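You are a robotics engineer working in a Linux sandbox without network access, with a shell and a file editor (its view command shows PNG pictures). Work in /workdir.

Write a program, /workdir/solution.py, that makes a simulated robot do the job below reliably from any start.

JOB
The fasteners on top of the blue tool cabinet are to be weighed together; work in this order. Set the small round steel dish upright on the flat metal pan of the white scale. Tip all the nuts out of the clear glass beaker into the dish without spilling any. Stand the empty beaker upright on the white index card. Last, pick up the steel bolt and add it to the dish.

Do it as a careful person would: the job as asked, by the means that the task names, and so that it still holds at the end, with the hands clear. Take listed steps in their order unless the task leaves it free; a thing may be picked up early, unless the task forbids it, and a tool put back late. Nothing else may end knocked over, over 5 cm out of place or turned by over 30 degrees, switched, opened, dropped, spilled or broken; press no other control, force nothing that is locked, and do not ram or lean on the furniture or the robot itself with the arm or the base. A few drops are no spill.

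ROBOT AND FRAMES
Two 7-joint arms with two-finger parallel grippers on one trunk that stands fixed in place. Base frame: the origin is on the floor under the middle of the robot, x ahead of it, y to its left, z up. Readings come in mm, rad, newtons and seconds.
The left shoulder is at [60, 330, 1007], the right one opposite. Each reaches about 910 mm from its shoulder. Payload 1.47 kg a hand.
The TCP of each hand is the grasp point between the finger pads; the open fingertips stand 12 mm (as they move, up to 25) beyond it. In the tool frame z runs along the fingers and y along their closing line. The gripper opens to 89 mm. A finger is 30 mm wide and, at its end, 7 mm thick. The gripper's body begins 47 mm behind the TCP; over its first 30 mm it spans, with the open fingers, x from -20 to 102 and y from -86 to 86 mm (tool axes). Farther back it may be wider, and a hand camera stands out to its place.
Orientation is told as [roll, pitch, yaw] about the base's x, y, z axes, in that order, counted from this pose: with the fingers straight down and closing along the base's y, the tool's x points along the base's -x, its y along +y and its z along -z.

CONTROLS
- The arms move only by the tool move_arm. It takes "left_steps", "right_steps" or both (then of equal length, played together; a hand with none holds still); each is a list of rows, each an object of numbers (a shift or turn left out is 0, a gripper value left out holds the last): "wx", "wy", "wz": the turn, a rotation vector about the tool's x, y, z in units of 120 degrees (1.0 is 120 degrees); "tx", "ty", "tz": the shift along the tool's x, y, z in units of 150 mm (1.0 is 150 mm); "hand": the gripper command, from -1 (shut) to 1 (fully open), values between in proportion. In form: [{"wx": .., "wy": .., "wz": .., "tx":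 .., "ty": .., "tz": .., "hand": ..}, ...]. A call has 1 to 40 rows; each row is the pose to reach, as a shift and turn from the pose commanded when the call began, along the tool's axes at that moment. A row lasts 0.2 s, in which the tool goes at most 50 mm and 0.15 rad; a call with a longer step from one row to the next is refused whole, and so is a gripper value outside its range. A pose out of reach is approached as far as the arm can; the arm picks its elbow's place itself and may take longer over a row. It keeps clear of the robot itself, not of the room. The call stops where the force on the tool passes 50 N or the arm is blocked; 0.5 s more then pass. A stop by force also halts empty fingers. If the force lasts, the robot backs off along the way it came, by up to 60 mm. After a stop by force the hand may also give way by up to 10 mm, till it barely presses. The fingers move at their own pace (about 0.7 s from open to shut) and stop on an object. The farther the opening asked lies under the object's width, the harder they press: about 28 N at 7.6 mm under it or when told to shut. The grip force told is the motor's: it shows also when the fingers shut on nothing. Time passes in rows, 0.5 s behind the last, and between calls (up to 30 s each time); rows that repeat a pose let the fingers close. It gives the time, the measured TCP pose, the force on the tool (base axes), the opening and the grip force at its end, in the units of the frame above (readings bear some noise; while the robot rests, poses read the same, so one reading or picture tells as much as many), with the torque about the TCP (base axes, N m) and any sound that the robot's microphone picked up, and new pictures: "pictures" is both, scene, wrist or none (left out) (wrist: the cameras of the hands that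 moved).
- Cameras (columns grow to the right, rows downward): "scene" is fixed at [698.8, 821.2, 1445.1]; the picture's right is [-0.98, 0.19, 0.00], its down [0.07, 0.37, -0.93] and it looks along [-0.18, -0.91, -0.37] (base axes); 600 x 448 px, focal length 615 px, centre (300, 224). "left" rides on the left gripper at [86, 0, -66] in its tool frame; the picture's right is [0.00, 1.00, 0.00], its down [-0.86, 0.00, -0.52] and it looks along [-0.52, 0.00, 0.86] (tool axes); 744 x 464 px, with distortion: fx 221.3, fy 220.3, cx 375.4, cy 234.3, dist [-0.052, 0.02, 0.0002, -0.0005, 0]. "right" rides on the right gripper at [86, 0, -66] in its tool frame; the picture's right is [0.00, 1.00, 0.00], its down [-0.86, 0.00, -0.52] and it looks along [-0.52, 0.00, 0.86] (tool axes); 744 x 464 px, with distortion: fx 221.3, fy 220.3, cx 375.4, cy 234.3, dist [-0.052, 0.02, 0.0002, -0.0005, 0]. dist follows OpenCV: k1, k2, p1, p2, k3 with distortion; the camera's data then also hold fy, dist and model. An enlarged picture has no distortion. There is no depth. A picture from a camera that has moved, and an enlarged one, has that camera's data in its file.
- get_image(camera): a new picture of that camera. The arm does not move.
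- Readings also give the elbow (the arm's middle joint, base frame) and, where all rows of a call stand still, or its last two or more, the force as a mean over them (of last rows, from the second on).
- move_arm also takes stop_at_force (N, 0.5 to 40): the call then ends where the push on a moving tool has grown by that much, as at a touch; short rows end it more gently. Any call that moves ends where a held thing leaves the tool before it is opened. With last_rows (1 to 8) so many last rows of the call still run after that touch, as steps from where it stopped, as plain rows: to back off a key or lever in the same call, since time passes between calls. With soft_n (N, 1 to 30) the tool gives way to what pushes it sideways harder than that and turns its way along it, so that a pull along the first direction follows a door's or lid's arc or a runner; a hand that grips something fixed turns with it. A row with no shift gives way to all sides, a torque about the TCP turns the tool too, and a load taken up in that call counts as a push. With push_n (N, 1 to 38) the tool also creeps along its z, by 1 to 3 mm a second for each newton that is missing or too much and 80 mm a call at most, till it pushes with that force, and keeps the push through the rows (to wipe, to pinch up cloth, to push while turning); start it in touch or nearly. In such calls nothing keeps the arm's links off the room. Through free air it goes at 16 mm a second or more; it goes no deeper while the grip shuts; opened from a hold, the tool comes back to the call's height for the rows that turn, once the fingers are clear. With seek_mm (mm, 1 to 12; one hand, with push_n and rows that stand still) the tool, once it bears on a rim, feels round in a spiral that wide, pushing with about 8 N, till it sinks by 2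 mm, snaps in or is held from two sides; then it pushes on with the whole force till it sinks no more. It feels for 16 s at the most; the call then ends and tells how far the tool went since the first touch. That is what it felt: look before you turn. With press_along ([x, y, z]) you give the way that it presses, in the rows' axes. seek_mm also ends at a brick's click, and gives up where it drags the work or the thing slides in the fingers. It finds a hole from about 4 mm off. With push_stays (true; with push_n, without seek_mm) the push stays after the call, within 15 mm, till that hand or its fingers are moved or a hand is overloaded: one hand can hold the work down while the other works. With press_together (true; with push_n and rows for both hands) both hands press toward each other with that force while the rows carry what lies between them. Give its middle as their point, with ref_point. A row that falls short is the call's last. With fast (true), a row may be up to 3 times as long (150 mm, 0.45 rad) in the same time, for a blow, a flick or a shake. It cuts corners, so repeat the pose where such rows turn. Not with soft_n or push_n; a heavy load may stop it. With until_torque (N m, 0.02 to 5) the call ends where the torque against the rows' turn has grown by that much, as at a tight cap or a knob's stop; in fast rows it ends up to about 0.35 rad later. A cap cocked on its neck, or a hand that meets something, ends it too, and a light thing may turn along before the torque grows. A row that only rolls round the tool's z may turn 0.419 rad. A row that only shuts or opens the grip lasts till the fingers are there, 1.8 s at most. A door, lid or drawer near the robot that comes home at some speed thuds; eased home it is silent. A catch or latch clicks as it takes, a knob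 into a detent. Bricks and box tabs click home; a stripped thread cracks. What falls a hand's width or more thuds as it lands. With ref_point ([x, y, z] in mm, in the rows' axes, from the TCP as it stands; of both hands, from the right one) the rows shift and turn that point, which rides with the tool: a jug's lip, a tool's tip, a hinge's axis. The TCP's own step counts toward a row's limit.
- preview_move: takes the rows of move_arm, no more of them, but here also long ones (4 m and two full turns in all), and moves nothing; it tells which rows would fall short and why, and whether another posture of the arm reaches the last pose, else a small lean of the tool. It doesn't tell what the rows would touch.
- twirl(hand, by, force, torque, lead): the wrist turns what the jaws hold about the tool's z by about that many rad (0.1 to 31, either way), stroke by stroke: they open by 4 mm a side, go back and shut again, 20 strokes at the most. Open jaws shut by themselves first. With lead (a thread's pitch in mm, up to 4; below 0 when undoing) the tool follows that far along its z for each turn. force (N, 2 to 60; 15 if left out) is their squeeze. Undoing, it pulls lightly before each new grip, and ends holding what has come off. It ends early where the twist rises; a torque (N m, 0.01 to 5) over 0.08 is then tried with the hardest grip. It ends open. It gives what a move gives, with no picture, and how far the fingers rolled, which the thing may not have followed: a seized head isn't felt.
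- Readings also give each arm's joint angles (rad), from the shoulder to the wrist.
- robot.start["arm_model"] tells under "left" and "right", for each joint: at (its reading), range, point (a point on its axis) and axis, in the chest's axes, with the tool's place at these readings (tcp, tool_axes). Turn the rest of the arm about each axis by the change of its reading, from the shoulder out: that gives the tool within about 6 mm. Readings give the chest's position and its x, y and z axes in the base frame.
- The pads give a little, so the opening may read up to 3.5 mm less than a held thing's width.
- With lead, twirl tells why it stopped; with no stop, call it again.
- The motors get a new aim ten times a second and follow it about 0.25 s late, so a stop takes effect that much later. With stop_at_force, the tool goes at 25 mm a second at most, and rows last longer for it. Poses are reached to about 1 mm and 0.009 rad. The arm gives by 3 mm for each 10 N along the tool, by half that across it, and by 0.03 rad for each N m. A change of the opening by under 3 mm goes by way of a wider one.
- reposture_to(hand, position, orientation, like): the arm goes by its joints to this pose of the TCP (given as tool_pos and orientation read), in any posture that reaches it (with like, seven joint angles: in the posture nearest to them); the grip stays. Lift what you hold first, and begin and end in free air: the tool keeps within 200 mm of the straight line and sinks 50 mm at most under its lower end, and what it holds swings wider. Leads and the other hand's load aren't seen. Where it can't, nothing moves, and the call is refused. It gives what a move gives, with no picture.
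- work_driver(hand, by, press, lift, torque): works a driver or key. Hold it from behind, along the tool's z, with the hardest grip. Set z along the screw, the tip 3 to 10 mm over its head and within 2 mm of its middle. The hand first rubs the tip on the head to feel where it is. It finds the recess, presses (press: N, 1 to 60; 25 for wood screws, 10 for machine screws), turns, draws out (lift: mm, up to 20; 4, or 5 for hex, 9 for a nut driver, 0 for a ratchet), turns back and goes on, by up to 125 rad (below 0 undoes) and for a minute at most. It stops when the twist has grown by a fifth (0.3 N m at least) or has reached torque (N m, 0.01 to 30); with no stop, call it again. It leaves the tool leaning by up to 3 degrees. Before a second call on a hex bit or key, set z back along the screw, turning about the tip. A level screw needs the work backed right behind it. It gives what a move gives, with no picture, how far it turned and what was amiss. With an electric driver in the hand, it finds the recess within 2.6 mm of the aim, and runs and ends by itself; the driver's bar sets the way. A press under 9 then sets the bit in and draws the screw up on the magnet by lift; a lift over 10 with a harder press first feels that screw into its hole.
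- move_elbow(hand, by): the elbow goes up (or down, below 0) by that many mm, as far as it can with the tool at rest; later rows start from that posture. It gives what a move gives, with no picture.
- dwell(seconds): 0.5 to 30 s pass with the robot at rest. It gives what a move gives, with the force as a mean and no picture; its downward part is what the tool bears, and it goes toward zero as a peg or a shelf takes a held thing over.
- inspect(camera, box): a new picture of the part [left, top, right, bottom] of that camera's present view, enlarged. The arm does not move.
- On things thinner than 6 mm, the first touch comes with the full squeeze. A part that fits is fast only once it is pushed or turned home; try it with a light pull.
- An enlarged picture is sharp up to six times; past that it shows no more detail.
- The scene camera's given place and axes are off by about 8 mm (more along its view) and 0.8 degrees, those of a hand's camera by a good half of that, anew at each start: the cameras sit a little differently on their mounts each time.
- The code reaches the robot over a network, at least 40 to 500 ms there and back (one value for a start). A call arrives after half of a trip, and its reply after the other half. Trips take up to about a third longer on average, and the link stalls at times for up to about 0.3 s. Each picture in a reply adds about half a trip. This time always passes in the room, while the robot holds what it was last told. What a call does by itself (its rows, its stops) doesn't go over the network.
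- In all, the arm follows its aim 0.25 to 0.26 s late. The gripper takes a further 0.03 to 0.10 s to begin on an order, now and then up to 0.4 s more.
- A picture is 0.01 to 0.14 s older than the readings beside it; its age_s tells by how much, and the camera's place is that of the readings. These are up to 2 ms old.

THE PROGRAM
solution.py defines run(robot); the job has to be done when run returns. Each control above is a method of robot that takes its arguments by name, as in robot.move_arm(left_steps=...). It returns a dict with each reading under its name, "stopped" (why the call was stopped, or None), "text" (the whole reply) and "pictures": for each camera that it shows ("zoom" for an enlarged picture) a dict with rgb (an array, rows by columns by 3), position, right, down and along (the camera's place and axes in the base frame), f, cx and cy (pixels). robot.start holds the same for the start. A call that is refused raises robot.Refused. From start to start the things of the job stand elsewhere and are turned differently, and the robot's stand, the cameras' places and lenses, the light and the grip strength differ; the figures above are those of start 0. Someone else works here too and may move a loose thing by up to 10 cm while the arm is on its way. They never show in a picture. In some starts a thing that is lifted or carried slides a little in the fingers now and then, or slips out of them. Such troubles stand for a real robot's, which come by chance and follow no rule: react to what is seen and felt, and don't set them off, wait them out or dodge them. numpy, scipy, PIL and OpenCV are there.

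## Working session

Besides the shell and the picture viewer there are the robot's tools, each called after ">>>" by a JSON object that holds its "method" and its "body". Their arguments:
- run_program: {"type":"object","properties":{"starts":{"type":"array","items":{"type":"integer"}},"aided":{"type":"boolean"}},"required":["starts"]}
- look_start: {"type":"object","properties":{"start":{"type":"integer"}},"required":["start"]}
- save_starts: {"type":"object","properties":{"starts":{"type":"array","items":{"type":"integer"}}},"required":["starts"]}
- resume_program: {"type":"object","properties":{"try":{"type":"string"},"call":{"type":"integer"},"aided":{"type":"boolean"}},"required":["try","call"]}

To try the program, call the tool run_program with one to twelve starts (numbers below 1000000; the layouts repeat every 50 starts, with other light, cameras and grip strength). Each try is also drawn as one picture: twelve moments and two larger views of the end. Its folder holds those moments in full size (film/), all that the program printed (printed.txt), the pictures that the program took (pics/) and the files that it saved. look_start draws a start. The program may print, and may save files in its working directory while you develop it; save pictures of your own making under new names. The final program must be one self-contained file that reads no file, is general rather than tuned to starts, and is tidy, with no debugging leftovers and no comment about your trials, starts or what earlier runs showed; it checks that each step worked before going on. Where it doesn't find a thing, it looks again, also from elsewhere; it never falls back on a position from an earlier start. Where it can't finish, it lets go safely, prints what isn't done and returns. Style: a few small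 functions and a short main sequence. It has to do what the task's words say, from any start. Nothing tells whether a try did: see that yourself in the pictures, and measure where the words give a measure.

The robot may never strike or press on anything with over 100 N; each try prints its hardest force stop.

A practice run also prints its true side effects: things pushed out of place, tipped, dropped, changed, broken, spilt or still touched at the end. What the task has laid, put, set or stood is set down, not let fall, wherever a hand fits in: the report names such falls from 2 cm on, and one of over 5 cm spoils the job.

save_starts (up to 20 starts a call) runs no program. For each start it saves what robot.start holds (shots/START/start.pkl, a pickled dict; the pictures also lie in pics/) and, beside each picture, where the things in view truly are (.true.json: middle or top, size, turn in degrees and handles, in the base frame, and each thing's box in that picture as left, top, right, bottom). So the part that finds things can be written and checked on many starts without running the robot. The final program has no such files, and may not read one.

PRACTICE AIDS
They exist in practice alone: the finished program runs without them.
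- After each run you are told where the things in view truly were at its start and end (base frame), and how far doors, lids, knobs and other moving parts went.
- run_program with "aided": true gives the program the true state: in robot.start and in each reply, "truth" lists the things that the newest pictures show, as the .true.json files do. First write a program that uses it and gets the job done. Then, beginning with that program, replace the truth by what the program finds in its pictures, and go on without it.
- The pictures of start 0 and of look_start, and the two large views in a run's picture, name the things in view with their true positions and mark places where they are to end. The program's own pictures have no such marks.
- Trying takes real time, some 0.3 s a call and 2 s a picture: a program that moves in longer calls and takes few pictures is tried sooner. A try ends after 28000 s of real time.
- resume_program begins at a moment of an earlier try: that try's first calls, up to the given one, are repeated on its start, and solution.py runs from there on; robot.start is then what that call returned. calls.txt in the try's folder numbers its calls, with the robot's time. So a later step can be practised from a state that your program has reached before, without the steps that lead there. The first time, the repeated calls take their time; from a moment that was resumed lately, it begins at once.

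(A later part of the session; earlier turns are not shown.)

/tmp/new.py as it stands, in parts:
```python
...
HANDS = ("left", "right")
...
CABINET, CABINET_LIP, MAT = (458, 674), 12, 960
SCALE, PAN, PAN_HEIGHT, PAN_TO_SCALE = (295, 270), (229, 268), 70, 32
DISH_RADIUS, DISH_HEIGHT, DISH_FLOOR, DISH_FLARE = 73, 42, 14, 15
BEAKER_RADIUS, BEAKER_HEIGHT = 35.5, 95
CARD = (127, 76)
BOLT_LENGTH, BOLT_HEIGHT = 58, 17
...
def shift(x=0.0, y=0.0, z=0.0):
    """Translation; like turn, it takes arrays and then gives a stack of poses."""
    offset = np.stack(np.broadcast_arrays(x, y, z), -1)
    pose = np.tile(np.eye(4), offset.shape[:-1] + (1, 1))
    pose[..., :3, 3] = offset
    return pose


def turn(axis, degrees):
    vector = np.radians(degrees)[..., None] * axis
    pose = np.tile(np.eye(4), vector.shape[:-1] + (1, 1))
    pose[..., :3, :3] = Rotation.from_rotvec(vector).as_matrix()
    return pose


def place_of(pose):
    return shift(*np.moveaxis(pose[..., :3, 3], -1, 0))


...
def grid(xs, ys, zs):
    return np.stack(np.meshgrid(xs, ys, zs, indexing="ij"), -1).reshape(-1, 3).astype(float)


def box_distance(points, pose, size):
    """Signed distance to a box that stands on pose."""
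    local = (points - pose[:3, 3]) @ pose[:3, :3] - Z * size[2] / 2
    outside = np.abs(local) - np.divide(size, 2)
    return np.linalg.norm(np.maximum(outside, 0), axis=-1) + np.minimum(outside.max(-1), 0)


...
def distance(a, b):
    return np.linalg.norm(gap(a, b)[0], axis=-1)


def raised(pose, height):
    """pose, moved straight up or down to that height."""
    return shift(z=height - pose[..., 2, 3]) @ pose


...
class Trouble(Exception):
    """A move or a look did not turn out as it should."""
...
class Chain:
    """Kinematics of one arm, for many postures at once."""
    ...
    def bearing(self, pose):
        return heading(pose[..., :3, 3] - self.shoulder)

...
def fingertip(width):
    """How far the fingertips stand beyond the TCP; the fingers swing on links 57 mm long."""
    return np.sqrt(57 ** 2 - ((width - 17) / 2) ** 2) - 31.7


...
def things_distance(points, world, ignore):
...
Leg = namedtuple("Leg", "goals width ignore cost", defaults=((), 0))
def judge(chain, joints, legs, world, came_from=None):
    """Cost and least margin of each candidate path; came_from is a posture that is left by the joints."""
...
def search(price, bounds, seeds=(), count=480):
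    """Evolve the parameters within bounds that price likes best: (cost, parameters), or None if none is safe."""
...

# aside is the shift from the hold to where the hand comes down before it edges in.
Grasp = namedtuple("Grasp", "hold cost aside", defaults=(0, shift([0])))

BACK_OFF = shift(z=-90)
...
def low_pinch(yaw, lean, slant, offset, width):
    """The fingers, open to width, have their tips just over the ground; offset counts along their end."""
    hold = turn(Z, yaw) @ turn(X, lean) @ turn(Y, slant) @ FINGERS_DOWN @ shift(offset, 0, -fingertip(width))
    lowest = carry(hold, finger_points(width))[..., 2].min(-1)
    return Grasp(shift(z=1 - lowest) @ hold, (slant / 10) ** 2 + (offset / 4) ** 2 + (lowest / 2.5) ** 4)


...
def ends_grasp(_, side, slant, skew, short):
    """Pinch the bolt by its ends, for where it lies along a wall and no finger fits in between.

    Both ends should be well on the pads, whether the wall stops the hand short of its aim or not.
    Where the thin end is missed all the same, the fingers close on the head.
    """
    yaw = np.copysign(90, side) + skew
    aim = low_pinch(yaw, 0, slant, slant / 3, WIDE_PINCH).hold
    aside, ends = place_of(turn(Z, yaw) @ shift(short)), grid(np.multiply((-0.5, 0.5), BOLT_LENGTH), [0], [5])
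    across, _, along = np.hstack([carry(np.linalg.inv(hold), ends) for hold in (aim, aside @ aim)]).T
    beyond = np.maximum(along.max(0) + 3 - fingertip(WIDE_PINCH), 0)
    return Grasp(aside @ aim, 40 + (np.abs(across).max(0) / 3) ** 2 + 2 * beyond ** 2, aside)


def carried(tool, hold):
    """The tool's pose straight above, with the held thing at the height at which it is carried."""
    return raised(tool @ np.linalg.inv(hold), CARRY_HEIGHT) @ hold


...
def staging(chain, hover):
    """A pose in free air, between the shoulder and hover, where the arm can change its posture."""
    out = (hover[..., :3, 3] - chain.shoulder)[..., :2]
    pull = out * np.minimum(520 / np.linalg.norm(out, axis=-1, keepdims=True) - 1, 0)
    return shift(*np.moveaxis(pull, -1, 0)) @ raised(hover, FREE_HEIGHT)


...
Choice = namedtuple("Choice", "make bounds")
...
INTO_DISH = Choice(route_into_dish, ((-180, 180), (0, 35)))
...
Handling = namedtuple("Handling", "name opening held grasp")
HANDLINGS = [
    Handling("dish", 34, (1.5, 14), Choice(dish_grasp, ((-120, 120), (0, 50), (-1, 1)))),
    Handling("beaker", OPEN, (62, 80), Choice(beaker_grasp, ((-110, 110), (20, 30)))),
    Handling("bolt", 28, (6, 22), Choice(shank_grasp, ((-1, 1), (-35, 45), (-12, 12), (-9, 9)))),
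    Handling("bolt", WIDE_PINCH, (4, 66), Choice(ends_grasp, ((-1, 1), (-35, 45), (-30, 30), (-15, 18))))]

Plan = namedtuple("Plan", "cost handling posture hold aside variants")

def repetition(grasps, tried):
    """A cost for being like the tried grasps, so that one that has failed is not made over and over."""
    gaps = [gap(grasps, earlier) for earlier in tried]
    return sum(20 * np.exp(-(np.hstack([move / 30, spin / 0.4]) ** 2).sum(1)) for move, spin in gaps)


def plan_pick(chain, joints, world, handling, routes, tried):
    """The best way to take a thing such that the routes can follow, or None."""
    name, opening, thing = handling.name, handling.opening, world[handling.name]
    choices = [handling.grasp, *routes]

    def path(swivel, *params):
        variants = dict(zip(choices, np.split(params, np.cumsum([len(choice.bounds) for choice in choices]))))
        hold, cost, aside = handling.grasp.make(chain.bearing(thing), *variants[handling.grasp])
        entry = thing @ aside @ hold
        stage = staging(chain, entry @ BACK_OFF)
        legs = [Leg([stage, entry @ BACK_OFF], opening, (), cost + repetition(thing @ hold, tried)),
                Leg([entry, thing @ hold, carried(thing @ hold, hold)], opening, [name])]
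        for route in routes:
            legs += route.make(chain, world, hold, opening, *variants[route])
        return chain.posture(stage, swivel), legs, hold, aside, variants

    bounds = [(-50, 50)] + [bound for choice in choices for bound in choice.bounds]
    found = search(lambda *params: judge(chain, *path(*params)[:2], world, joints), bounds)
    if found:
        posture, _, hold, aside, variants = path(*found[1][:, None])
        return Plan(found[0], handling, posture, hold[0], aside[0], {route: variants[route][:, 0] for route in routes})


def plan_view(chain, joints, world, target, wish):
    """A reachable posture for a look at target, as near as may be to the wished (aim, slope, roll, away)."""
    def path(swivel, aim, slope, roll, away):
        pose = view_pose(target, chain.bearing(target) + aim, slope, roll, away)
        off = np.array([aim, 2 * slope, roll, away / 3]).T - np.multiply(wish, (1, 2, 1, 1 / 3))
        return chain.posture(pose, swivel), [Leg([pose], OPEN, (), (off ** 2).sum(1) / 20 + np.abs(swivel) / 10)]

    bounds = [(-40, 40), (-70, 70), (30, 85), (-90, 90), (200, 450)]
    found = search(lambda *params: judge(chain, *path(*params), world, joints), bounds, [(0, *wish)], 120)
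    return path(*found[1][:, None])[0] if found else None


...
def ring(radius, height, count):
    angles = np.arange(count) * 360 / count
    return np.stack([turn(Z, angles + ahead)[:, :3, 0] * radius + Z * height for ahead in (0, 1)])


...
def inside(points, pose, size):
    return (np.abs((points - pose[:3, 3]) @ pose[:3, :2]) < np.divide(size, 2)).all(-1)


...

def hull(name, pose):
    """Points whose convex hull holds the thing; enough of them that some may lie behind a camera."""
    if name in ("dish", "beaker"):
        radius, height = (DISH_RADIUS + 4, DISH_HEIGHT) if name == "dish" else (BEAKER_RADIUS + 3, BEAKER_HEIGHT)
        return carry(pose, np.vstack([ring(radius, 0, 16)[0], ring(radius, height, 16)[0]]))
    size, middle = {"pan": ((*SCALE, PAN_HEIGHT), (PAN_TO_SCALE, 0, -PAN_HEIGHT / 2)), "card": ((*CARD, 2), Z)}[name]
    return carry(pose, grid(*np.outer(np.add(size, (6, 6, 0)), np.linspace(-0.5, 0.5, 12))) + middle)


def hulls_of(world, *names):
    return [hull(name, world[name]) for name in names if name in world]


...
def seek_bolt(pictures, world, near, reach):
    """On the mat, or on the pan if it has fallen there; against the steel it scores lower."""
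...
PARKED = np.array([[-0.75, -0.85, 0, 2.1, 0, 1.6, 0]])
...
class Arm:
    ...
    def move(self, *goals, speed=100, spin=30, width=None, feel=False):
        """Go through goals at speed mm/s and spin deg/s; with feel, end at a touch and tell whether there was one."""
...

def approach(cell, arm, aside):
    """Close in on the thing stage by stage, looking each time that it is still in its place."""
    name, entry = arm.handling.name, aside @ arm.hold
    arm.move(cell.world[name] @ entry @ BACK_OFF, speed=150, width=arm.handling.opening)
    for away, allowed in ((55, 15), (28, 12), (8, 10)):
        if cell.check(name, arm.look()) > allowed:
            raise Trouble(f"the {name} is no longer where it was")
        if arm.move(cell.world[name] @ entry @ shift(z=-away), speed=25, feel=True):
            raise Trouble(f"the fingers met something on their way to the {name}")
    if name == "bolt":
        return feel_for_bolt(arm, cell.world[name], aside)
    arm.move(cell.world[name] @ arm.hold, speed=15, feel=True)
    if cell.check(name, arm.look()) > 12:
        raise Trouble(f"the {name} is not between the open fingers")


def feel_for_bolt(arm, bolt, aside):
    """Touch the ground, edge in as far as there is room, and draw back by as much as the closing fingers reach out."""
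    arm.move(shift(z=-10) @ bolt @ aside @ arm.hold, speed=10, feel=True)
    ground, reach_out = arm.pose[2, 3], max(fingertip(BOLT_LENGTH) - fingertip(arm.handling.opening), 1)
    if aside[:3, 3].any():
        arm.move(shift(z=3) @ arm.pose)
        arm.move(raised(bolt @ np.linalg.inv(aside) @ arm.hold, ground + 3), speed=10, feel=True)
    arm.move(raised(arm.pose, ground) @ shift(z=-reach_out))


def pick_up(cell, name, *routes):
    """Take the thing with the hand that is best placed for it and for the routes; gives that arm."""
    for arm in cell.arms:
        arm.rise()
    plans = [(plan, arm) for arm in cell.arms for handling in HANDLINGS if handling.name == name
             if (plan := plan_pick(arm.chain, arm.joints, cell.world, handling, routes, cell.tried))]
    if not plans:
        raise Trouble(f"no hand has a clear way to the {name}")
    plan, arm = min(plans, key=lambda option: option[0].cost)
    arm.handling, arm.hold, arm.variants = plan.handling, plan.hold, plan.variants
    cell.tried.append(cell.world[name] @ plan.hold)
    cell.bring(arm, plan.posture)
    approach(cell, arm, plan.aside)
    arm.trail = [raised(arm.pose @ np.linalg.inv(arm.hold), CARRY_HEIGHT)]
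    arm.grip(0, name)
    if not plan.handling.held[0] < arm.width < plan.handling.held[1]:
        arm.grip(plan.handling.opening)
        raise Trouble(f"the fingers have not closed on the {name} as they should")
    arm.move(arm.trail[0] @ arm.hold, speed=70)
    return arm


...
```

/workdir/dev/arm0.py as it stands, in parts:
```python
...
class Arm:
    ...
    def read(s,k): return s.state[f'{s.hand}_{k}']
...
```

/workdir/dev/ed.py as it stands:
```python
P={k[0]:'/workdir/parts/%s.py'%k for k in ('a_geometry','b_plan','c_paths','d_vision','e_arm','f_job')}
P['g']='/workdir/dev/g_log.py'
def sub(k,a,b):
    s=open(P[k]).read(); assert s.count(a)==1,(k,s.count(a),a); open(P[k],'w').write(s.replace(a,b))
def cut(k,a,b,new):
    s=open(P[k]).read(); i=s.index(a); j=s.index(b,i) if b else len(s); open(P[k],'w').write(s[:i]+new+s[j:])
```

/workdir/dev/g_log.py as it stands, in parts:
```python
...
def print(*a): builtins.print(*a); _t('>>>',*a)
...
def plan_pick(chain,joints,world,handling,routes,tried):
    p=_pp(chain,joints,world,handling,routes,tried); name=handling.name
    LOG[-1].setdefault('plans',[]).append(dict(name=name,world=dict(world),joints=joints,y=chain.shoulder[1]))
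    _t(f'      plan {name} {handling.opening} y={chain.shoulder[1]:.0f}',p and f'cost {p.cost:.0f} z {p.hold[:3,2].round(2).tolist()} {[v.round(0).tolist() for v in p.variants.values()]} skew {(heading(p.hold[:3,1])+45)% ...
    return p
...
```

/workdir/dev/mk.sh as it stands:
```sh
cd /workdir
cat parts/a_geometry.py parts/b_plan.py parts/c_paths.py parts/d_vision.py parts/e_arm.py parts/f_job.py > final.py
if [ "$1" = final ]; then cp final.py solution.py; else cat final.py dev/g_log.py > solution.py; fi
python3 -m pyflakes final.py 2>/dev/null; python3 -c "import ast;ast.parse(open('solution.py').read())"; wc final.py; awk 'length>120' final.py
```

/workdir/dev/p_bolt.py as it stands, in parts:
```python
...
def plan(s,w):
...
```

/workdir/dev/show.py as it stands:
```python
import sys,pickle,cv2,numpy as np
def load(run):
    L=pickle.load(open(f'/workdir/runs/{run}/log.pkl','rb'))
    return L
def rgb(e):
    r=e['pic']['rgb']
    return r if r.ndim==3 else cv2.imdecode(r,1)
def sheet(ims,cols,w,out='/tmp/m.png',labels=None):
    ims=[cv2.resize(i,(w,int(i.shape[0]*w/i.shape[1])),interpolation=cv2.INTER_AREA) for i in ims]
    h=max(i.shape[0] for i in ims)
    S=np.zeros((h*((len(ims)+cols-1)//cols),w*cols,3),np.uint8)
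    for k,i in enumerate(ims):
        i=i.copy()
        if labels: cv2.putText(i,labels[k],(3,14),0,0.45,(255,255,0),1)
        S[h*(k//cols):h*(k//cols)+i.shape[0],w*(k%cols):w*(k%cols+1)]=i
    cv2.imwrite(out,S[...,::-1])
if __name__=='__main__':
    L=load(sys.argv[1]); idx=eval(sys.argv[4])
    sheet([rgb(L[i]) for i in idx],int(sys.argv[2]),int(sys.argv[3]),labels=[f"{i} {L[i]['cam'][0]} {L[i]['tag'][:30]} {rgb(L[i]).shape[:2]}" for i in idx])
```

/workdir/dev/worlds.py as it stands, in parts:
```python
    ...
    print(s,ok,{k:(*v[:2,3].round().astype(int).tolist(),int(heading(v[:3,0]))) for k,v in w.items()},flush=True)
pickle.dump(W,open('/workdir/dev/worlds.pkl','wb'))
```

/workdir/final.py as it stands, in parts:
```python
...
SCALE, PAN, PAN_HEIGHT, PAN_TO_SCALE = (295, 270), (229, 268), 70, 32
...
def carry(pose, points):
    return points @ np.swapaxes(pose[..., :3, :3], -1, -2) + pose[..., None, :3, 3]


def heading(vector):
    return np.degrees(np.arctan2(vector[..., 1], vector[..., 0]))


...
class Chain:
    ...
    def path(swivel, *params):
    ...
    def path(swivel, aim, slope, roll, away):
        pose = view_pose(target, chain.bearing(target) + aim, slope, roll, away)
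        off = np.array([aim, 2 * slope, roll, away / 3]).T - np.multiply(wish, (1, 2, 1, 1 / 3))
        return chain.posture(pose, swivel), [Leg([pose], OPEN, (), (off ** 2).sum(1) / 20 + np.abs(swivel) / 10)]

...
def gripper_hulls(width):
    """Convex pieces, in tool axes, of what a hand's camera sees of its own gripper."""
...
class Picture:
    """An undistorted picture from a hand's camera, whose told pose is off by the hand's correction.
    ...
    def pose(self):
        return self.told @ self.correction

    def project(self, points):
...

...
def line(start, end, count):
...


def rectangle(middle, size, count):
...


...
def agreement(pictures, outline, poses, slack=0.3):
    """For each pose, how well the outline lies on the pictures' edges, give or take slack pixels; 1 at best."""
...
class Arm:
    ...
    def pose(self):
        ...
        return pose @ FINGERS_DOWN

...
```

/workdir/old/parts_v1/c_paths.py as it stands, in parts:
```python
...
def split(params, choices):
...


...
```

View /tmp/m.png

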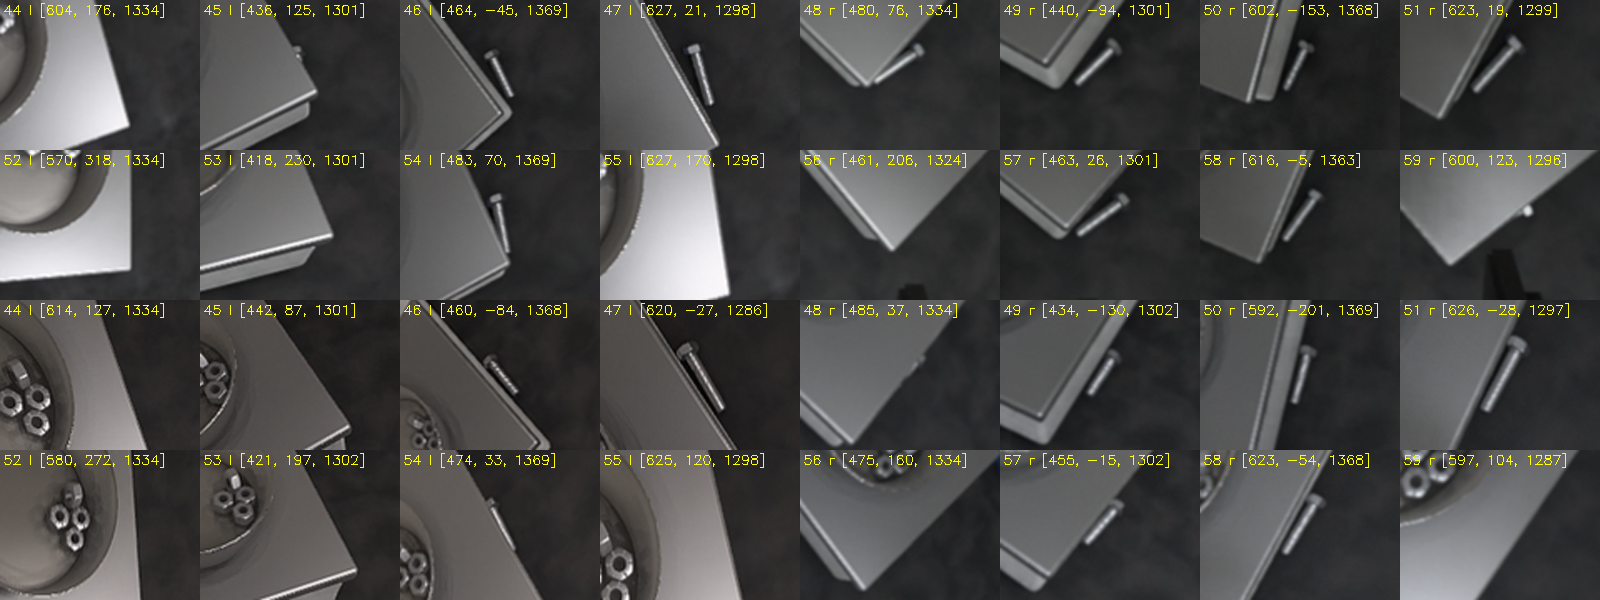

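```bash
cd /workdir && export OMP_NUM_THREADS=1 && python3 - <<'E'
import sys; sys.path.insert(0,'dev')
exec(open('final.py').read())
from show import *
L=load('033_start48')
def pics(L,idx):
    corr={}
    for x in L:
        for dd in x.get('finds',[]): corr[x['cam']]=dd['corr']
    return [Picture(dict(L[i]['pic'],rgb=rgb(L[i])),corr.get(L[i]['cam'],np.eye(4)),[carry(L[i]['tool'],h) for h in gripper_hulls(L[i]['w'])]) for i in idx]
pan=[d['pose'] for e in L for d in e.get('finds',[]) if d['name']=='pan'][-1]
print(pan[:3,3],heading(pan[:3,0]))
print([(i,e['cam'][0],e['tag'][:20]) for i,e in enumerate(L) if 'add' in e['tag']])
idx=[i for i,e in enumerate(L) if 'add' in e['tag']][:3]+[i for i,e in enumerate(L) if 'add' in e['tag']][-3:]
idx=[idx[0],idx[3],len(L)-3,len(L)-2]
ims=[]
for P in pics(L,idx):
    im=P.rgb.copy()
    for z,c in((0,(255,0,0)),(-70,(0,255,0))):
        pts=carry(pan,rectangle((32,0,z),SCALE,40)[0]); 
        for u in P.project(pts):
            if np.isfinite(u).all(): cv2.circle(im,tuple(int(round(v)) for v in u),1,c,-1)
    ims.append(im)
sheet(ims,2,800)
# scan for edges along the -y side and the front
PS=pics(L,range(len(L)))
for name,mk in (('side',lambda d,z: line((-80,-d,z),(140,-d,z),30)),('front',lambda d,z: line((-d,-100,z),(-d,100,z),30))):
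    base=135 if name=='side' else 115
    sel=[P for P in PS if (carry(np.linalg.inv(pan),P.pose[None,:3,3])[0][1 if name=='side' else 0] < -base-40)]
    print(name,len(sel)); 
    for z in range(0,40,2):
        print(f'{z:3d}',' '.join('%3d'%(100*agreement(sel,mk(base-i,z-70),pan[None])[0]) for i in range(-4,24,2)))
E
```

```text
[ 708.08765099  139.27903465 1030.        ] 0.01845320548217192
[(30, 'l', 'add_bolt/pick_up/pic'), (31, 'l', 'add_bolt/pick_up/pic'), (32, 'l', 'add_bolt/pick_up/pic'), (41, 'r', 'add_bolt/pick_up/pic'), (42, 'r', 'add_bolt/pick_up/pic'), (43, 'r', 'add_bolt/pick_up/pic')]
side 31
  0  18  23  26  33  49  69  85  92  94  95  93  88  79  68
  2  22  24  27  41  63  80  90  94  96  94  91  84  73  58
  4  25  24  33  54  74  87  93  95  96  94  88  77  60  50
  6  25  27  44  66  81  91  95  97  96  92  81  64  52  46
  8  26  35  55  74  88  95  97  97  94  85  68  55  47  44
 10  31  44  66  83  94  97  97  96  88  72  58  49  43  44
 12  39  55  75  89  96  97  97  91  75  61  49  43  42  47
 14  47  65  83  93  97  97  93  78  63  52  44  42  45  49
 16  55  74  87  95  97  93  80  66  56  46  42  42  49  52
 18  63  80  91  95  91  81  70  60  50  43  42  47  52  54
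 20  69  83  91  90  82  74  63  54  46  42  43  52  55  55
 22  74  85  88  81  76  68  58  49  42  42  48  55  57  57
 24  77  83  81  76  72  62  53  45  41  44  53  59  59  58
 26  75  78  76  74  66  57  49  42  42  49  58  61  60  60
 28  72  75  75  70  60  53  45  41  44  55  62  63  63  64
 30  71  74  72  65  56  49  42  42  50  60  66  67  67  68
 32  72  73  68  60  52  44  40  45  57  66  70  71  71  70
 34  72  70  63  56  48  41  42  52  64  72  75  75  73  71
 36  70  66  59  52  44  40  46  61  73  79  79  76  74  71
 38  67  62  56  48  40  42  56  72  80  83  81  77  73  69
front 29
  0  21  24  29  39  58  75  90  97  97  91  88  83  77  70
  2  23  26  33  46  68  82  94  98  93  90  86  80  72  67
  4  24  29  37  54  74  87  97  99  92  89  83  76  68  67
  6  26  32  43  63  79  92  99  98  91  87  79  71  65  66
  8  29  37  51  72  84  96  99  93  90  84  74  65  64  67
 10  32  42  59  78  89  98  99  92  89  79  68  62  64  69
 12  36  48  67  83  93  99  97  91  85  72  62  60  65  71
 14  41  56  76  86  96  99  93  90  79  65  58  61  69  77
 16  47  64  80  90  98  98  91  86  69  57  56  64  72  80
 18  54  71  84  93  99  96  89  78  60  53  59  69  77  81
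 20  61  77  86  95  98  92  86  67  52  54  63  74  81  81
 22  67  81  90  98  97  88  77  56  49  56  69  77  82  81
 24  72  85  93  97  93  83  66  49  51  63  76  82  83  82
 26  77  86  94  95  86  76  54  46  55  70  79  84  84  82
 28  81  88  94  92  80  66  46  48  62  77  84  86  84  83
 30  83  89  92  86  74  55  43  54  71  82  87  87  85  83
 32  84  89  89  80  66  46  45  62  80  85  89  87  86  83
 34  84  88  87  73  55  41  53  74  86  90  90  88  86  81
 36  84  87  81  65  47  43  64  83  87  91  90  89  85  77
 38  85  86  73  55  42  53  76  89  92  92  91  88  83  71
```

View /tmp/m.png

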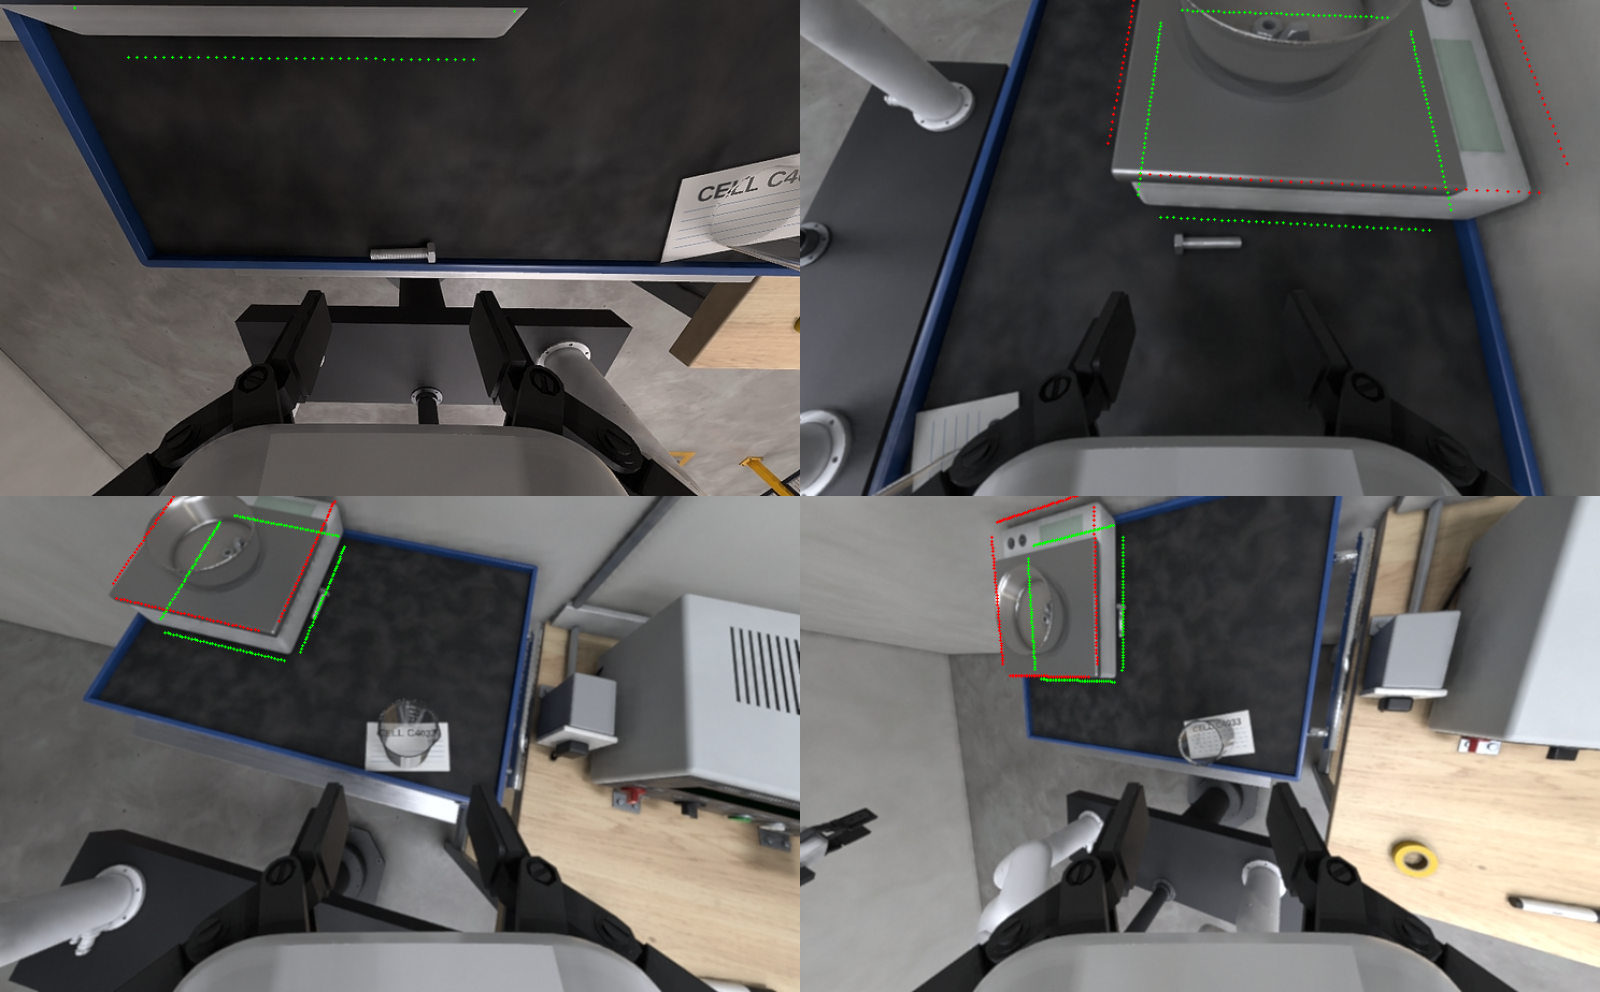

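```bash
cd /workdir && export OMP_NUM_THREADS=1 && python3 - <<'E'
exec(open('dev/ed.py').read())
cut('d','def hull(name','def hulls_of','''def slab(size, heights):
    return grid(*np.outer(size, np.linspace(-0.5, 0.5, 12)), heights)


# Points whose convex hull holds the thing; enough of them that some may lie behind a camera.
# The scale's body is narrower than its pan and stands on feet.
HULLS = {"dish": np.vstack([ring(DISH_RADIUS + 4, height, 16)[0] for height in (0, DISH_HEIGHT)]),
         "beaker": np.vstack([ring(BEAKER_RADIUS + 3, height, 16)[0] for height in (0, BEAKER_HEIGHT)]),
         "card": slab(np.add(CARD, 6), (0, 2)),
         "pan": np.vstack([slab(np.add(SCALE, 6), (0, -20)), slab(np.add(SCALE, -12), [-61])]) + X * PAN_TO_SCALE}


''')
sub('d','return [hull(name, world[name]) for name in names if name in world]','return [carry(world[name], HULLS[name]) for name in names if name in world]')
sub('c','(-30, 30), (-15, 18))))]','(-30, 30), (-20, 24))))]')
s=open(P['c']).read().rstrip('\n')+'''


def plan_rake(chain, joints, world):
    """A stroke of the shut fingers that draws the bolt nearer: its cost, posture and poses, or None."""
    def path(swivel, way, side, skew, slant, offset):
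        line = place_of(world["bolt"]) @ turn(Z, chain.bearing(world["bolt"]) + way)
        blade = low_pinch(np.copysign(90, side) + skew, 0, slant, slant / 3, 0).hold
        start, end = (line @ shift(along, offset, 1) @ blade for along in (48, -55))
        cost = (way / 10) ** 2 + (skew / 10) ** 2 + (offset / 2) ** 2
        legs = [Leg([staging(chain, start @ BACK_OFF), start @ BACK_OFF], 0, (), cost),
                Leg([start, end, end @ BACK_OFF], 0, ["bolt"])]
        return chain.posture(legs[0].goals[0], swivel), legs

    bounds = [(-50, 50), (-80, 80), (-1, 1), (-45, 45), (-35, 45), (-16, 16)]
    found = search(lambda *params: judge(chain, *path(*params), world, joints), bounds)
    if found:
        posture, legs = path(*found[1][:, None])
        return found[0], posture, [goal[0] for leg in legs for goal in leg.goals]

'''
open(P['c'],'w').write(s)
E
grep -n "hull(" parts/*.py; sh dev/mk.sh final; cp solution.py /tmp/new.py; cp old/final_v4.py solution.py
cat > dev/p_wall.py <<'E'
"""python3 dev/p_wall.py FILE n seed: plans for a bolt lying near the scale"""
import sys,pickle,time
exec(open(sys.argv[1]).read())
W=pickle.load(open('/workdir/dev/worlds.pkl','rb'))
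def grasp(st,w):
    out=[(p.cost,h,p) for h in HANDS for H in HANDLINGS[2:] if (p:=plan_pick(Chain(st,h),PARKED,w,H,[INTO_DISH],[]))]
    if not out: return None
    c,h,p=min(out,key=lambda t:t[0])
    return f"{'ENDS ' if p.handling.opening>50 else 'shank'} {h[0]} cost {c:4.0f} slant {np.degrees(np.arccos(-p.hold[2,2])):3.0f} skew {(heading(p.hold[:3,1])+45)%90-45:3.0f} short {np.linalg.norm(p.aside[:3,3]):2.0f}"
def case(s,loc):
    w,st=W[s]; w=dict(w); w['dish']=place_of(w['pan'])@shift(-8); w['beaker']=place_of(w['card']); w['bolt']=raised(w['pan']@loc,960); return w,st
def report(s,loc):
    w,st=case(s,loc); r=grasp(st,w)
    if r is None:
        out=[(p,h) for h in HANDS if (p:=plan_rake(Chain(st,h),PARKED,w))]
        if not out: r='NONE'
        else:
            p,h=min(out,key=lambda o:o[0][0]); a,b=p[2][2:4]; d=b[:3,3]-a[:3,3]
            w['bolt']=shift(*d*0.85)@w['bolt']
            r=f'RAKE {h[0]} cost {p[0]:.0f} way {heading(d):.0f} fingers {heading(a[:3,2]):.0f} slant {np.degrees(np.arccos(-a[2,2])):.0f} -> {grasp(st,w)}'
    print(f"{s:2d} at {loc[0,3]:4.0f},{loc[1,3]:4.0f} yaw {heading(loc[:3,0])%180:3.0f} x {case(s,loc)[0]['bolt'][0,3]:.0f}",r,flush=True)
rng=np.random.default_rng(int(sys.argv[3])); n=0
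if sys.argv[3]=='0':
    for s,x,y,a in ((33,65,-154,9),(2,197,-133,64),(28,-62,-142,163),(48,2,-138,176)): report(s,shift(x,y)@turn(Z,a))
while n<int(sys.argv[2]):
    s=int(rng.integers(50)); loc=shift(rng.uniform(-170,150),rng.uniform(-190,100))@turn(Z,rng.uniform(0,360)); w,st=case(s,loc)
    pts=carry(w['bolt'],np.vstack([grid((-29,-22),(-8,8),[5]),grid((0,29),(-5,5),[5])]))
    d=box_distance(pts,w['pan']@shift(32,0,-70),(295,270,70)).min()
    if -6<d<15 and box_distance(w['bolt'][None,:3,3]+Z*30,w['pan']@shift(32,0,-70),(295,270,70))[0]>0 and things_distance(pts,w,['bolt','pan']).min()>0 and inside(pts,w['cabinet'],CABINET).all() and distance(w['bolt'],w['card'])>90:
        n+=1; report(s,loc)
E
timeout 560 python3 dev/p_wall.py /tmp/new.py 20 0 > /tmp/a.txt & timeout 560 python3 dev/p_wall.py /tmp/new.py 24 1 > /tmp/b.txt; wait; cat /tmp/a.txt /tmp/b.txt
```

```text
 1229  7061 57090 final.py
33 at   65,-154 yaw   9 x 753 ENDS  r cost 1148 slant  45 skew -28 short 17
 2 at  197,-133 yaw  64 x 762 RAKE r cost 147 way -170 fingers 55 slant 45 -> shank r cost  314 slant  22 skew  -0 short  0
28 at  -62,-142 yaw 163 x 606 ENDS  r cost  306 slant  16 skew  13 short 20
48 at    2,-138 yaw 176 x 712 NONE
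34 at -127,  19 yaw   9 x 548 shank l cost   76 slant   9 skew  -0 short  0
41 at -151, -93 yaw  54 x 536 shank l cost   39 slant  12 skew   0 short  0
20 at -133,  21 yaw 154 x 510 shank l cost   92 slant  16 skew  -0 short  0
35 at  127,-171 yaw 123 x 815 NONE
10 at  -98,-154 yaw 104 x 547 shank l cost   45 slant   7 skew   0 short  0
41 at  -53,-167 yaw  55 x 634 shank r cost   61 slant  21 skew   0 short  0
13 at  107,-173 yaw 137 x 766 ENDS  r cost  257 slant  44 skew  10 short  6
44 at  -69,-137 yaw 137 x 567 NONE
28 at -142,  95 yaw  26 x 526 shank l cost   39 slant   6 skew   0 short  0
 0 at  -68,-136 yaw  62 x 579 NONE
15 at  -46,-172 yaw  81 x 628 shank r cost   34 slant  24 skew   0 short  0
 8 at -142, -75 yaw 134 x 571 shank l cost   99 slant  11 skew  -0 short  0
49 at  111,-165 yaw  75 x 813 RAKE r cost 130 way 159 fingers 38 slant 45 -> None
20 at -134, -72 yaw   0 x 509 shank l cost   34 slant   9 skew   0 short  0
13 at   13,-163 yaw 141 x 672 ENDS  r cost  232 slant  16 skew  15 short 11
38 at -146, -52 yaw 154 x 512 shank l cost   27 slant   9 skew   0 short  0
32 at   18,-154 yaw 156 x 586 ENDS  l cost  122 slant   4 skew  23 short 10
31 at -157,  16 yaw  25 x 557 shank l cost   16 slant  17 skew  -0 short  0
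26 at  -58,-140 yaw 141 x 595 NONE
30 at -142,  12 yaw 118 x 416 ENDS  l cost  114 slant   5 skew -24 short  2
23 at  134,-148 yaw 162 x 773 RAKE r cost 134 way 175 fingers 48 slant 42 -> None
 6 at  -25,-151 yaw 145 x 651 ENDS  r cost  415 slant  22 skew  23 short 13
38 at -157, -37 yaw 165 x 501 shank l cost   18 slant  22 skew   0 short  0
 8 at  -35,-159 yaw  48 x 678 shank r cost  135 slant  29 skew   0 short  0
44 at   -2,-147 yaw 167 x 634 ENDS  r cost  264 slant  22 skew   8 short 12
40 at   65,-136 yaw 141 x 696 NONE
23 at  -17,-153 yaw  80 x 622 shank r cost   95 slant  18 skew  -0 short  0
 9 at  135,-145 yaw   4 x 773 RAKE r cost 126 way 180 fingers 48 slant 45 -> ENDS  r cost  722 slant  32 skew -15 short 21
46 at -140, -16 yaw  94 x 472 ENDS  l cost   74 slant  10 skew  -2 short  8
32 at  -78,-162 yaw  87 x 490 shank l cost   13 slant   8 skew  -0 short  0
 1 at   49,-145 yaw 139 x 730 RAKE r cost 120 way -179 fingers 46 slant 44 -> None
 4 at -128, -78 yaw 122 x 480 RAKE r cost 88 way -91 fingers -1 slant 43 -> shank l cost   37 slant   7 skew   0 short  0
23 at  -36,-166 yaw 154 x 603 ENDS  r cost  125 slant  11 skew   8 short  9
43 at   29,-156 yaw  41 x 605 ENDS  r cost  375 slant  20 skew -30 short  9
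47 at -152, -78 yaw  22 x 507 shank l cost   19 slant   9 skew  -0 short  0
 8 at   43,-143 yaw 159 x 756 RAKE r cost 124 way 179 fingers 44 slant 45 -> None
33 at  -33,-154 yaw 168 x 655 ENDS  r cost  212 slant  26 skew   1 short 10
23 at -138, -52 yaw  50 x 501 ENDS  l cost  178 slant   7 skew  30 short 10
16 at  142,-141 yaw  41 x 824 NONE
35 at    1,-144 yaw  99 x 689 RAKE l cost 113 way 179 fingers 44 slant 38 -> shank l cost  478 slant  22 skew   0 short  0
41 at   14,-152 yaw  78 x 701 shank r cost  182 slant  45 skew   0 short  0
31 at  -99,-142 yaw 150 x 615 ENDS  r cost   88 slant  40 skew  -1 short  2
42 at -120,  30 yaw 113 x 475 ENDS  l cost  208 slant   6 skew -22 short 20
21 at -139, -81 yaw 164 x 574 shank l cost   36 slant   8 skew   0 short  0
```

```bash
cd /workdir && export OMP_NUM_THREADS=1 && python3 - <<'E'
exec(open('dev/ed.py').read())
cut('c','\n\n\ndef plan_rake',None,'\n\n')
sub('c','''# aside is the shift from the hold to where the hand comes down before it edges in.
Grasp = namedtuple("Grasp", "hold cost aside", defaults=(0, shift([0])))''',
'''# The hand comes down at the shift aside from the hold, and edges in up to the shift onward if there is room.
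Grasp = namedtuple("Grasp", "hold cost aside onward", defaults=(0, shift([0]), shift([0])))''')
sub('c','''2 * beyond ** 2, aside)

''','''2 * beyond ** 2, aside, np.linalg.inv(aside))


def raking_stroke(facing, way, side, skew, slant, offset, length):
    """The last resort for a bolt that cannot be grasped: the shut fingers come down behind it and draw it nearer."""
    line, blade = turn(Z, facing + way), low_pinch(np.copysign(90, side) + skew, 0, slant, slant / 3, 0).hold
    cost = 320 + (way / 10) ** 2 + (skew / 10) ** 2 + (offset / 2) ** 2 - length / 4
    return Grasp(line @ shift(48 - length, offset) @ blade, cost, place_of(line @ shift(length)))

''')
sub('c','''HANDLINGS = [
''','''RAKING = Handling("bolt", 0, None,
                  Choice(raking_stroke, ((-80, 80), (-1, 1), (-45, 45), (-35, 45), (-20, 20), (90, 160))))
HANDLINGS = [
''')
sub('c','''(-30, 30), (-20, 24))))]''','''(-30, 30), (-20, 24)))),
    RAKING]''')
sub('c','''"cost handling posture hold aside variants"''','''"cost handling posture hold entry aim variants"''')
cut('c','''    name, opening, thing = handling.name''','def plan_view','''    name, opening, thing = handling.name, handling.opening, world[handling.name]
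    routes = () if handling is RAKING else routes
    choices, facing = [handling.grasp, *routes], chain.bearing(thing) - heading(thing[:3, 0])

    def path(swivel, *params):
        variants = dict(zip(choices, np.split(params, np.cumsum([len(choice.bounds) for choice in choices]))))
        hold, cost, aside, onward = handling.grasp.make(facing, *variants[handling.grasp])
        entry = thing @ aside @ hold
        stage = staging(chain, entry @ BACK_OFF)
        legs = [Leg([stage, entry @ BACK_OFF], opening, (), cost + repetition(thing @ hold, tried)),
                Leg([entry, thing @ hold, carried(thing @ hold, hold)], opening, [name])]
        for route in routes:
            legs += route.make(chain, world, hold, opening, *variants[route])
        return chain.posture(stage, swivel), legs, np.vstack([hold, aside @ hold, onward @ hold]), variants

    bounds = [(-50, 50)] + [bound for choice in choices for bound in choice.bounds]
    found = search(lambda *params: judge(chain, *path(*params)[:2], world, joints), bounds)
    if found:
        posture, _, poses, variants = path(*found[1][:, None])
        return Plan(found[0], handling, posture, *poses, {route: variants[route][:, 0] for route in routes})


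''')
sub('f','''def approach(cell, arm, aside):''','''def approach(cell, arm, plan):''')
sub('f','''name, entry = arm.handling.name, aside @ arm.hold''','''name, entry = plan.handling.name, plan.entry''')
sub('f','''return feel_for_bolt(arm, cell.world[name], aside)''','''return feel_for_bolt(arm, cell.world[name] @ entry, cell.world[name] @ plan.aim)''')
cut('f','def feel_for_bolt','def pick_up','''def feel_for_bolt(arm, entry, aim):
    """Touch the ground, edge in as far as there is room, and draw back by as much as the closing fingers reach out."""
    arm.move(shift(z=-10) @ entry, speed=10, feel=True)
    ground, reach_out = arm.pose[2, 3], max(fingertip(BOLT_LENGTH) - fingertip(arm.handling.opening), 1)
    if distance(entry, aim) > 1:
        arm.move(shift(z=2.5) @ arm.pose)
        arm.move(raised(aim, ground + 2.5), speed=15, feel=True)
    arm.move(raised(arm.pose, ground) @ shift(z=-reach_out))


''')
sub('f','''    approach(cell, arm, plan.aside)
''','''    approach(cell, arm, plan)
    if plan.handling is RAKING:
        raise Trouble(f"the {name} had to be raked out first")
''')
sub('g',"aside {np.linalg.norm(p.aside[:3,3]):.0f}","edge {distance(p.entry,p.aim):.0f}")
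s=open('dev/p_wall.py').read()
i=s.index('def grasp'); j=s.index('def case')
s=s[:i]+'''def grasp(st,w,depth=0):
    out=[(p.cost,h,p) for h in HANDS for H in HANDLINGS[2:] if (p:=plan_pick(Chain(st,h),PARKED,w,H,[INTO_DISH],[]))]
    if not out: return 'NONE'
    c,h,p=min(out,key=lambda t:t[0]); b=w['bolt']
    r=f"{ {0:'RAKE ',28:'shank',78:'ENDS '}[p.handling.opening]} {h[0]} {c:4.0f} slant {np.degrees(np.arccos(-p.hold[2,2])):2.0f} skew {(heading(p.hold[:3,1])+45)%90-45:3.0f} edge {distance(p.entry,p.aim):3.0f}"
    if p.handling is RAKING and depth<2:
        d=((b@p.aim)-(b@p.entry))[:3,3]; w=dict(w); w['bolt']=shift(*d*(1-15/np.linalg.norm(d)))@b
        r+=f' way {heading(d):.0f} -> '+grasp(st,w,depth+1)
    return r
'''+s[j:]
i=s.index('    if r is None'); j=s.index('    print(f"{s:2d}')
s=s[:i]+s[j:]
s=s.replace("if -6<d<15 and","if -6<d<15 and box_distance(carry(w['bolt'],grid((-29,29),[0],[30])),w['pan']@shift(32,0,-70),(295,270,70)).min()>-3 and")
open('dev/p_wall.py','w').write(s)
E
sh dev/mk.sh final; cp solution.py /tmp/new.py; cp old/final_v4.py solution.py
timeout 560 python3 dev/p_wall.py /tmp/new.py 16 0 > /tmp/a.txt & timeout 560 python3 dev/p_wall.py /tmp/new.py 20 1 > /tmp/b.txt; wait; cat /tmp/a.txt /tmp/b.txt
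```

```text
 1224  7053 56932 final.py
33 at   65,-154 yaw   9 x 753 RAKE  r  366 slant 45 skew  38 edge 137 way -178 -> ENDS  r  145 slant 39 skew  -6 edge   1
 2 at  197,-133 yaw  64 x 762 NONE
28 at  -62,-142 yaw 163 x 606 ENDS  r  272 slant 13 skew   7 edge  48
48 at    2,-138 yaw 176 x 712 RAKE  r  480 slant 35 skew -25 edge  90 way 179 -> ENDS  r  199 slant 17 skew  -1 edge  28
41 at -151, -93 yaw  54 x 536 shank l   45 slant  8 skew   0 edge   0
35 at  127,-171 yaw 123 x 815 NONE
41 at  -53,-167 yaw  55 x 634 shank r   62 slant 23 skew   0 edge   0
13 at  107,-173 yaw 137 x 766 ENDS  r  252 slant 45 skew   9 edge  12
28 at -142,  95 yaw  26 x 526 shank l   40 slant  6 skew  -0 edge   0
15 at  -46,-172 yaw  81 x 628 shank r   33 slant 25 skew   0 edge   0
 8 at -142, -75 yaw 134 x 571 shank l  104 slant 30 skew  -0 edge   0
49 at  111,-165 yaw  75 x 813 NONE
13 at   13,-163 yaw 141 x 672 ENDS  r  231 slant 16 skew  15 edge  19
38 at -146, -52 yaw 154 x 512 shank l   30 slant  8 skew   0 edge   0
32 at   18,-154 yaw 156 x 586 ENDS  l  124 slant  4 skew  21 edge  17
31 at -157,  16 yaw  25 x 557 shank l   18 slant 15 skew  -0 edge   0
30 at -142,  12 yaw 118 x 416 ENDS  l  107 slant  4 skew -27 edge   5
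48 at   26,-169 yaw  89 x 736 RAKE  r  307 slant 45 skew -22 edge 154 way -179 -> shank l   25 slant 12 skew  -0 edge   0
46 at -126, -99 yaw  78 x 486 ENDS  l  128 slant  6 skew  12 edge  26
 3 at  142,-159 yaw 163 x 779 NONE
23 at  134,-148 yaw 162 x 773 RAKE  r  395 slant 45 skew -23 edge 149 way -176 -> ENDS  r  189 slant 18 skew   1 edge  26
 6 at  -25,-151 yaw 145 x 651 RAKE  r  358 slant 37 skew  31 edge 160 way 180 -> shank l    9 slant 10 skew   0 edge   0
38 at -157, -37 yaw 165 x 501 shank l   20 slant 22 skew   0 edge   0
 8 at  -35,-159 yaw  48 x 678 shank r  144 slant 29 skew   0 edge   0
44 at   -2,-147 yaw 167 x 634 ENDS  r  244 slant 16 skew   1 edge  36
 9 at  135,-145 yaw   4 x 773 RAKE  r  410 slant 45 skew  44 edge 116 way -177 -> ENDS  r  180 slant 45 skew  -3 edge  10
46 at -140, -16 yaw  94 x 472 ENDS  l   71 slant  8 skew  -2 edge  17
32 at  -78,-162 yaw  87 x 490 shank l   13 slant  9 skew  -0 edge   0
23 at  -36,-166 yaw 154 x 603 ENDS  r  127 slant 11 skew   8 edge  18
43 at   29,-156 yaw  41 x 605 RAKE  r  335 slant 44 skew -41 edge 155 way -178 -> shank r   96 slant 13 skew  -0 edge   0
47 at -152, -78 yaw  22 x 507 shank l   18 slant 11 skew  -0 edge   0
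 8 at   43,-143 yaw 159 x 756 RAKE  r  420 slant 45 skew -24 edge 148 way 180 -> ENDS  r  106 slant 45 skew  -2 edge   0
33 at  -33,-154 yaw 168 x 655 ENDS  r  193 slant 45 skew  12 edge   3
23 at -138, -52 yaw  50 x 501 ENDS  l  180 slant  4 skew  22 edge  35
31 at  -99,-142 yaw 150 x 615 ENDS  r   80 slant 45 skew  -0 edge   4
 4 at  -55,-165 yaw 133 x 553 shank l   52 slant 11 skew   0 edge   0
 3 at   -4,-153 yaw   9 x 633 NONE
38 at  -59,-166 yaw  54 x 599 shank r   61 slant 25 skew   0 edge   0
24 at -139, -41 yaw 105 x 482 ENDS  l   92 slant  5 skew -13 edge  20
12 at  -51,-156 yaw   9 x 594 ENDS  l  132 slant  3 skew  -9 edge  27
```

```bash
cd /workdir && export OMP_NUM_THREADS=1 && python3 - <<'E'
exec(open('dev/ed.py').read())
sub('c','((-80, 80), (-1, 1), (-45, 45), (-35, 45), (-20, 20), (90, 160))','((-110, 110), (-1, 1), (-45, 45), (-35, 45), (-20, 20), (70, 160))')
E
sh dev/mk.sh final; cp solution.py /tmp/new.py; cp old/final_v4.py solution.py
cat > dev/v_bolt.py <<'E'
"""the bolt finds of the logs again, with the present sources"""
import sys,pickle,glob
exec(open('/tmp/new.py').read())
sys.path.insert(0,'dev'); from show import rgb
fs=sorted(glob.glob('runs/033*/log.pkl'))+sorted(glob.glob('runs/01[4-6]*/log.pkl')+glob.glob('runs/02*/log.pkl'))
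for f in fs[int(sys.argv[1])::2]:
    L=pickle.load(open(f,'rb')); out=[]; corr={}
    for x in L:
        for dd in x.get('finds',[]): corr[x['cam']]=dd['corr']
    seen=0
    for i,e in enumerate(L):
        for d in e.get('finds',[]):
            if d['name']=='bolt' and (d['n']>1 or '033' in f) and seen<5+9*('033' in f):
                seen+=1
                ps=[Picture(dict(x['pic'],rgb=rgb(x)),corr.get(x['cam'],np.eye(4)),[carry(x['tool'],h) for h in gripper_hulls(x['w'])]) for x in L[i+1-d['n']:i+1]]
                s,p=seek_bolt(ps,d['world'],d['near'],d['reach']); t=e['truth'].get('bolt')
                out.append('%.2f>%.2f e%s'%(d['score'],s,t and int(np.hypot(*(p[:2,3]-t['centre'][:2])))))
                if d['n']>1 and d['score']>0.5:
                    w=d['world']
    # absent bolt: the last survey
    i,d=[(i,d) for i,e in enumerate(L) for d in e.get('finds',[]) if d['name']=='card' and d['n']>1][-1]
    ps=[Picture(dict(x['pic'],rgb=rgb(x)),corr.get(x['cam'],np.eye(4)),[carry(x['tool'],h) for h in gripper_hulls(x['w'])]) for x in L[i+1-d['n']:i+1]]
    s,p=seek_bolt(ps,d['world'],d['world']['cabinet'],330)
    print(f.split('/')[1],out,'last %.2f'%s,p[:3,3].round().tolist(),flush=True)
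E
timeout 570 python3 dev/v_bolt.py 0 > /tmp/a.txt & timeout 570 python3 dev/v_bolt.py 1 > /tmp/b.txt; wait; cat /tmp/a.txt /tmp/b.txt
```

```text
 1224  7053 56934 final.py
033_start28 ['0.71>0.71 e1', '0.68>0.68 e2', '0.71>0.71 e1', '0.73>0.73 e1', '0.69>0.70 e2', '0.72>0.73 e1', '0.75>0.76 e2', '0.76>0.76 e3', '0.33>0.65 e4', '0.34>0.63 e4', '0.35>0.66 e4'] last 0.66 [606.0, 43.0, 960.0]
014_start74 ['0.76>0.76 e3'] last 0.29 [621.0, 137.0, 960.0]
015_start104 ['0.76>0.76 e1', '0.74>0.74 e0', '0.74>0.74 e0'] last 0.29 [601.0, 279.0, 960.0]
015_start110 ['0.71>0.71 e1', '0.76>0.76 e1'] last 0.29 [642.0, 189.0, 960.0]
015_start126 ['0.73>0.72 e1', '0.73>0.73 e2', '0.71>0.71 e2'] last 0.29 [647.0, 235.0, 960.0]
015_start78 ['0.69>0.69 e1'] last 0.29 [665.0, 189.0, 960.0]
016_start103 ['0.74>0.74 e0'] last 0.30 [628.0, 139.0, 960.0]
016_start127 ['0.71>0.71 e1'] last 0.29 [703.0, 186.0, 960.0]
021_start198 ['0.66>0.66 e0'] last 0.29 [704.0, 135.0, 960.0]
027_start257 ['0.76>0.54 eNone'] last 0.30 [626.0, -308.0, 960.0]
033_start48 ['0.64>0.64 e0', '0.69>0.69 e1', '0.70>0.70 e3', '0.71>0.71 e2', '0.75>0.76 e0', '0.80>0.80 e0', '0.81>0.81 e0', '0.82>0.81 e0', '0.18>0.47 e3', '0.22>0.51 e2', '0.18>0.65 e3'] last 0.65 [711.0, -1.0, 960.0]
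014_start75 ['0.72>0.72 e1'] last 0.29 [700.0, 189.0, 960.0]
015_start107 ['0.75>0.51 e1'] last 0.29 [631.0, -303.0, 960.0]
015_start121 ['0.70>0.71 e1'] last 0.29 [707.0, 184.0, 960.0]
015_start77 ['0.69>0.69 e0', '0.74>0.74 e2', '0.69>0.69 e3'] last 0.29 [701.0, 187.0, 960.0]
015_start79 ['0.76>0.76 e0', '0.79>0.79 e0'] last 0.29 [692.0, 177.0, 960.0]
016_start125 ['0.70>0.70 e2'] last 0.29 [705.0, 189.0, 960.0]
021_start148 ['0.64>0.64 e0'] last 0.29 [711.0, 137.0, 960.0]
021_start98 ['0.65>0.65 e0'] last 0.29 [696.0, 127.0, 960.0]
```

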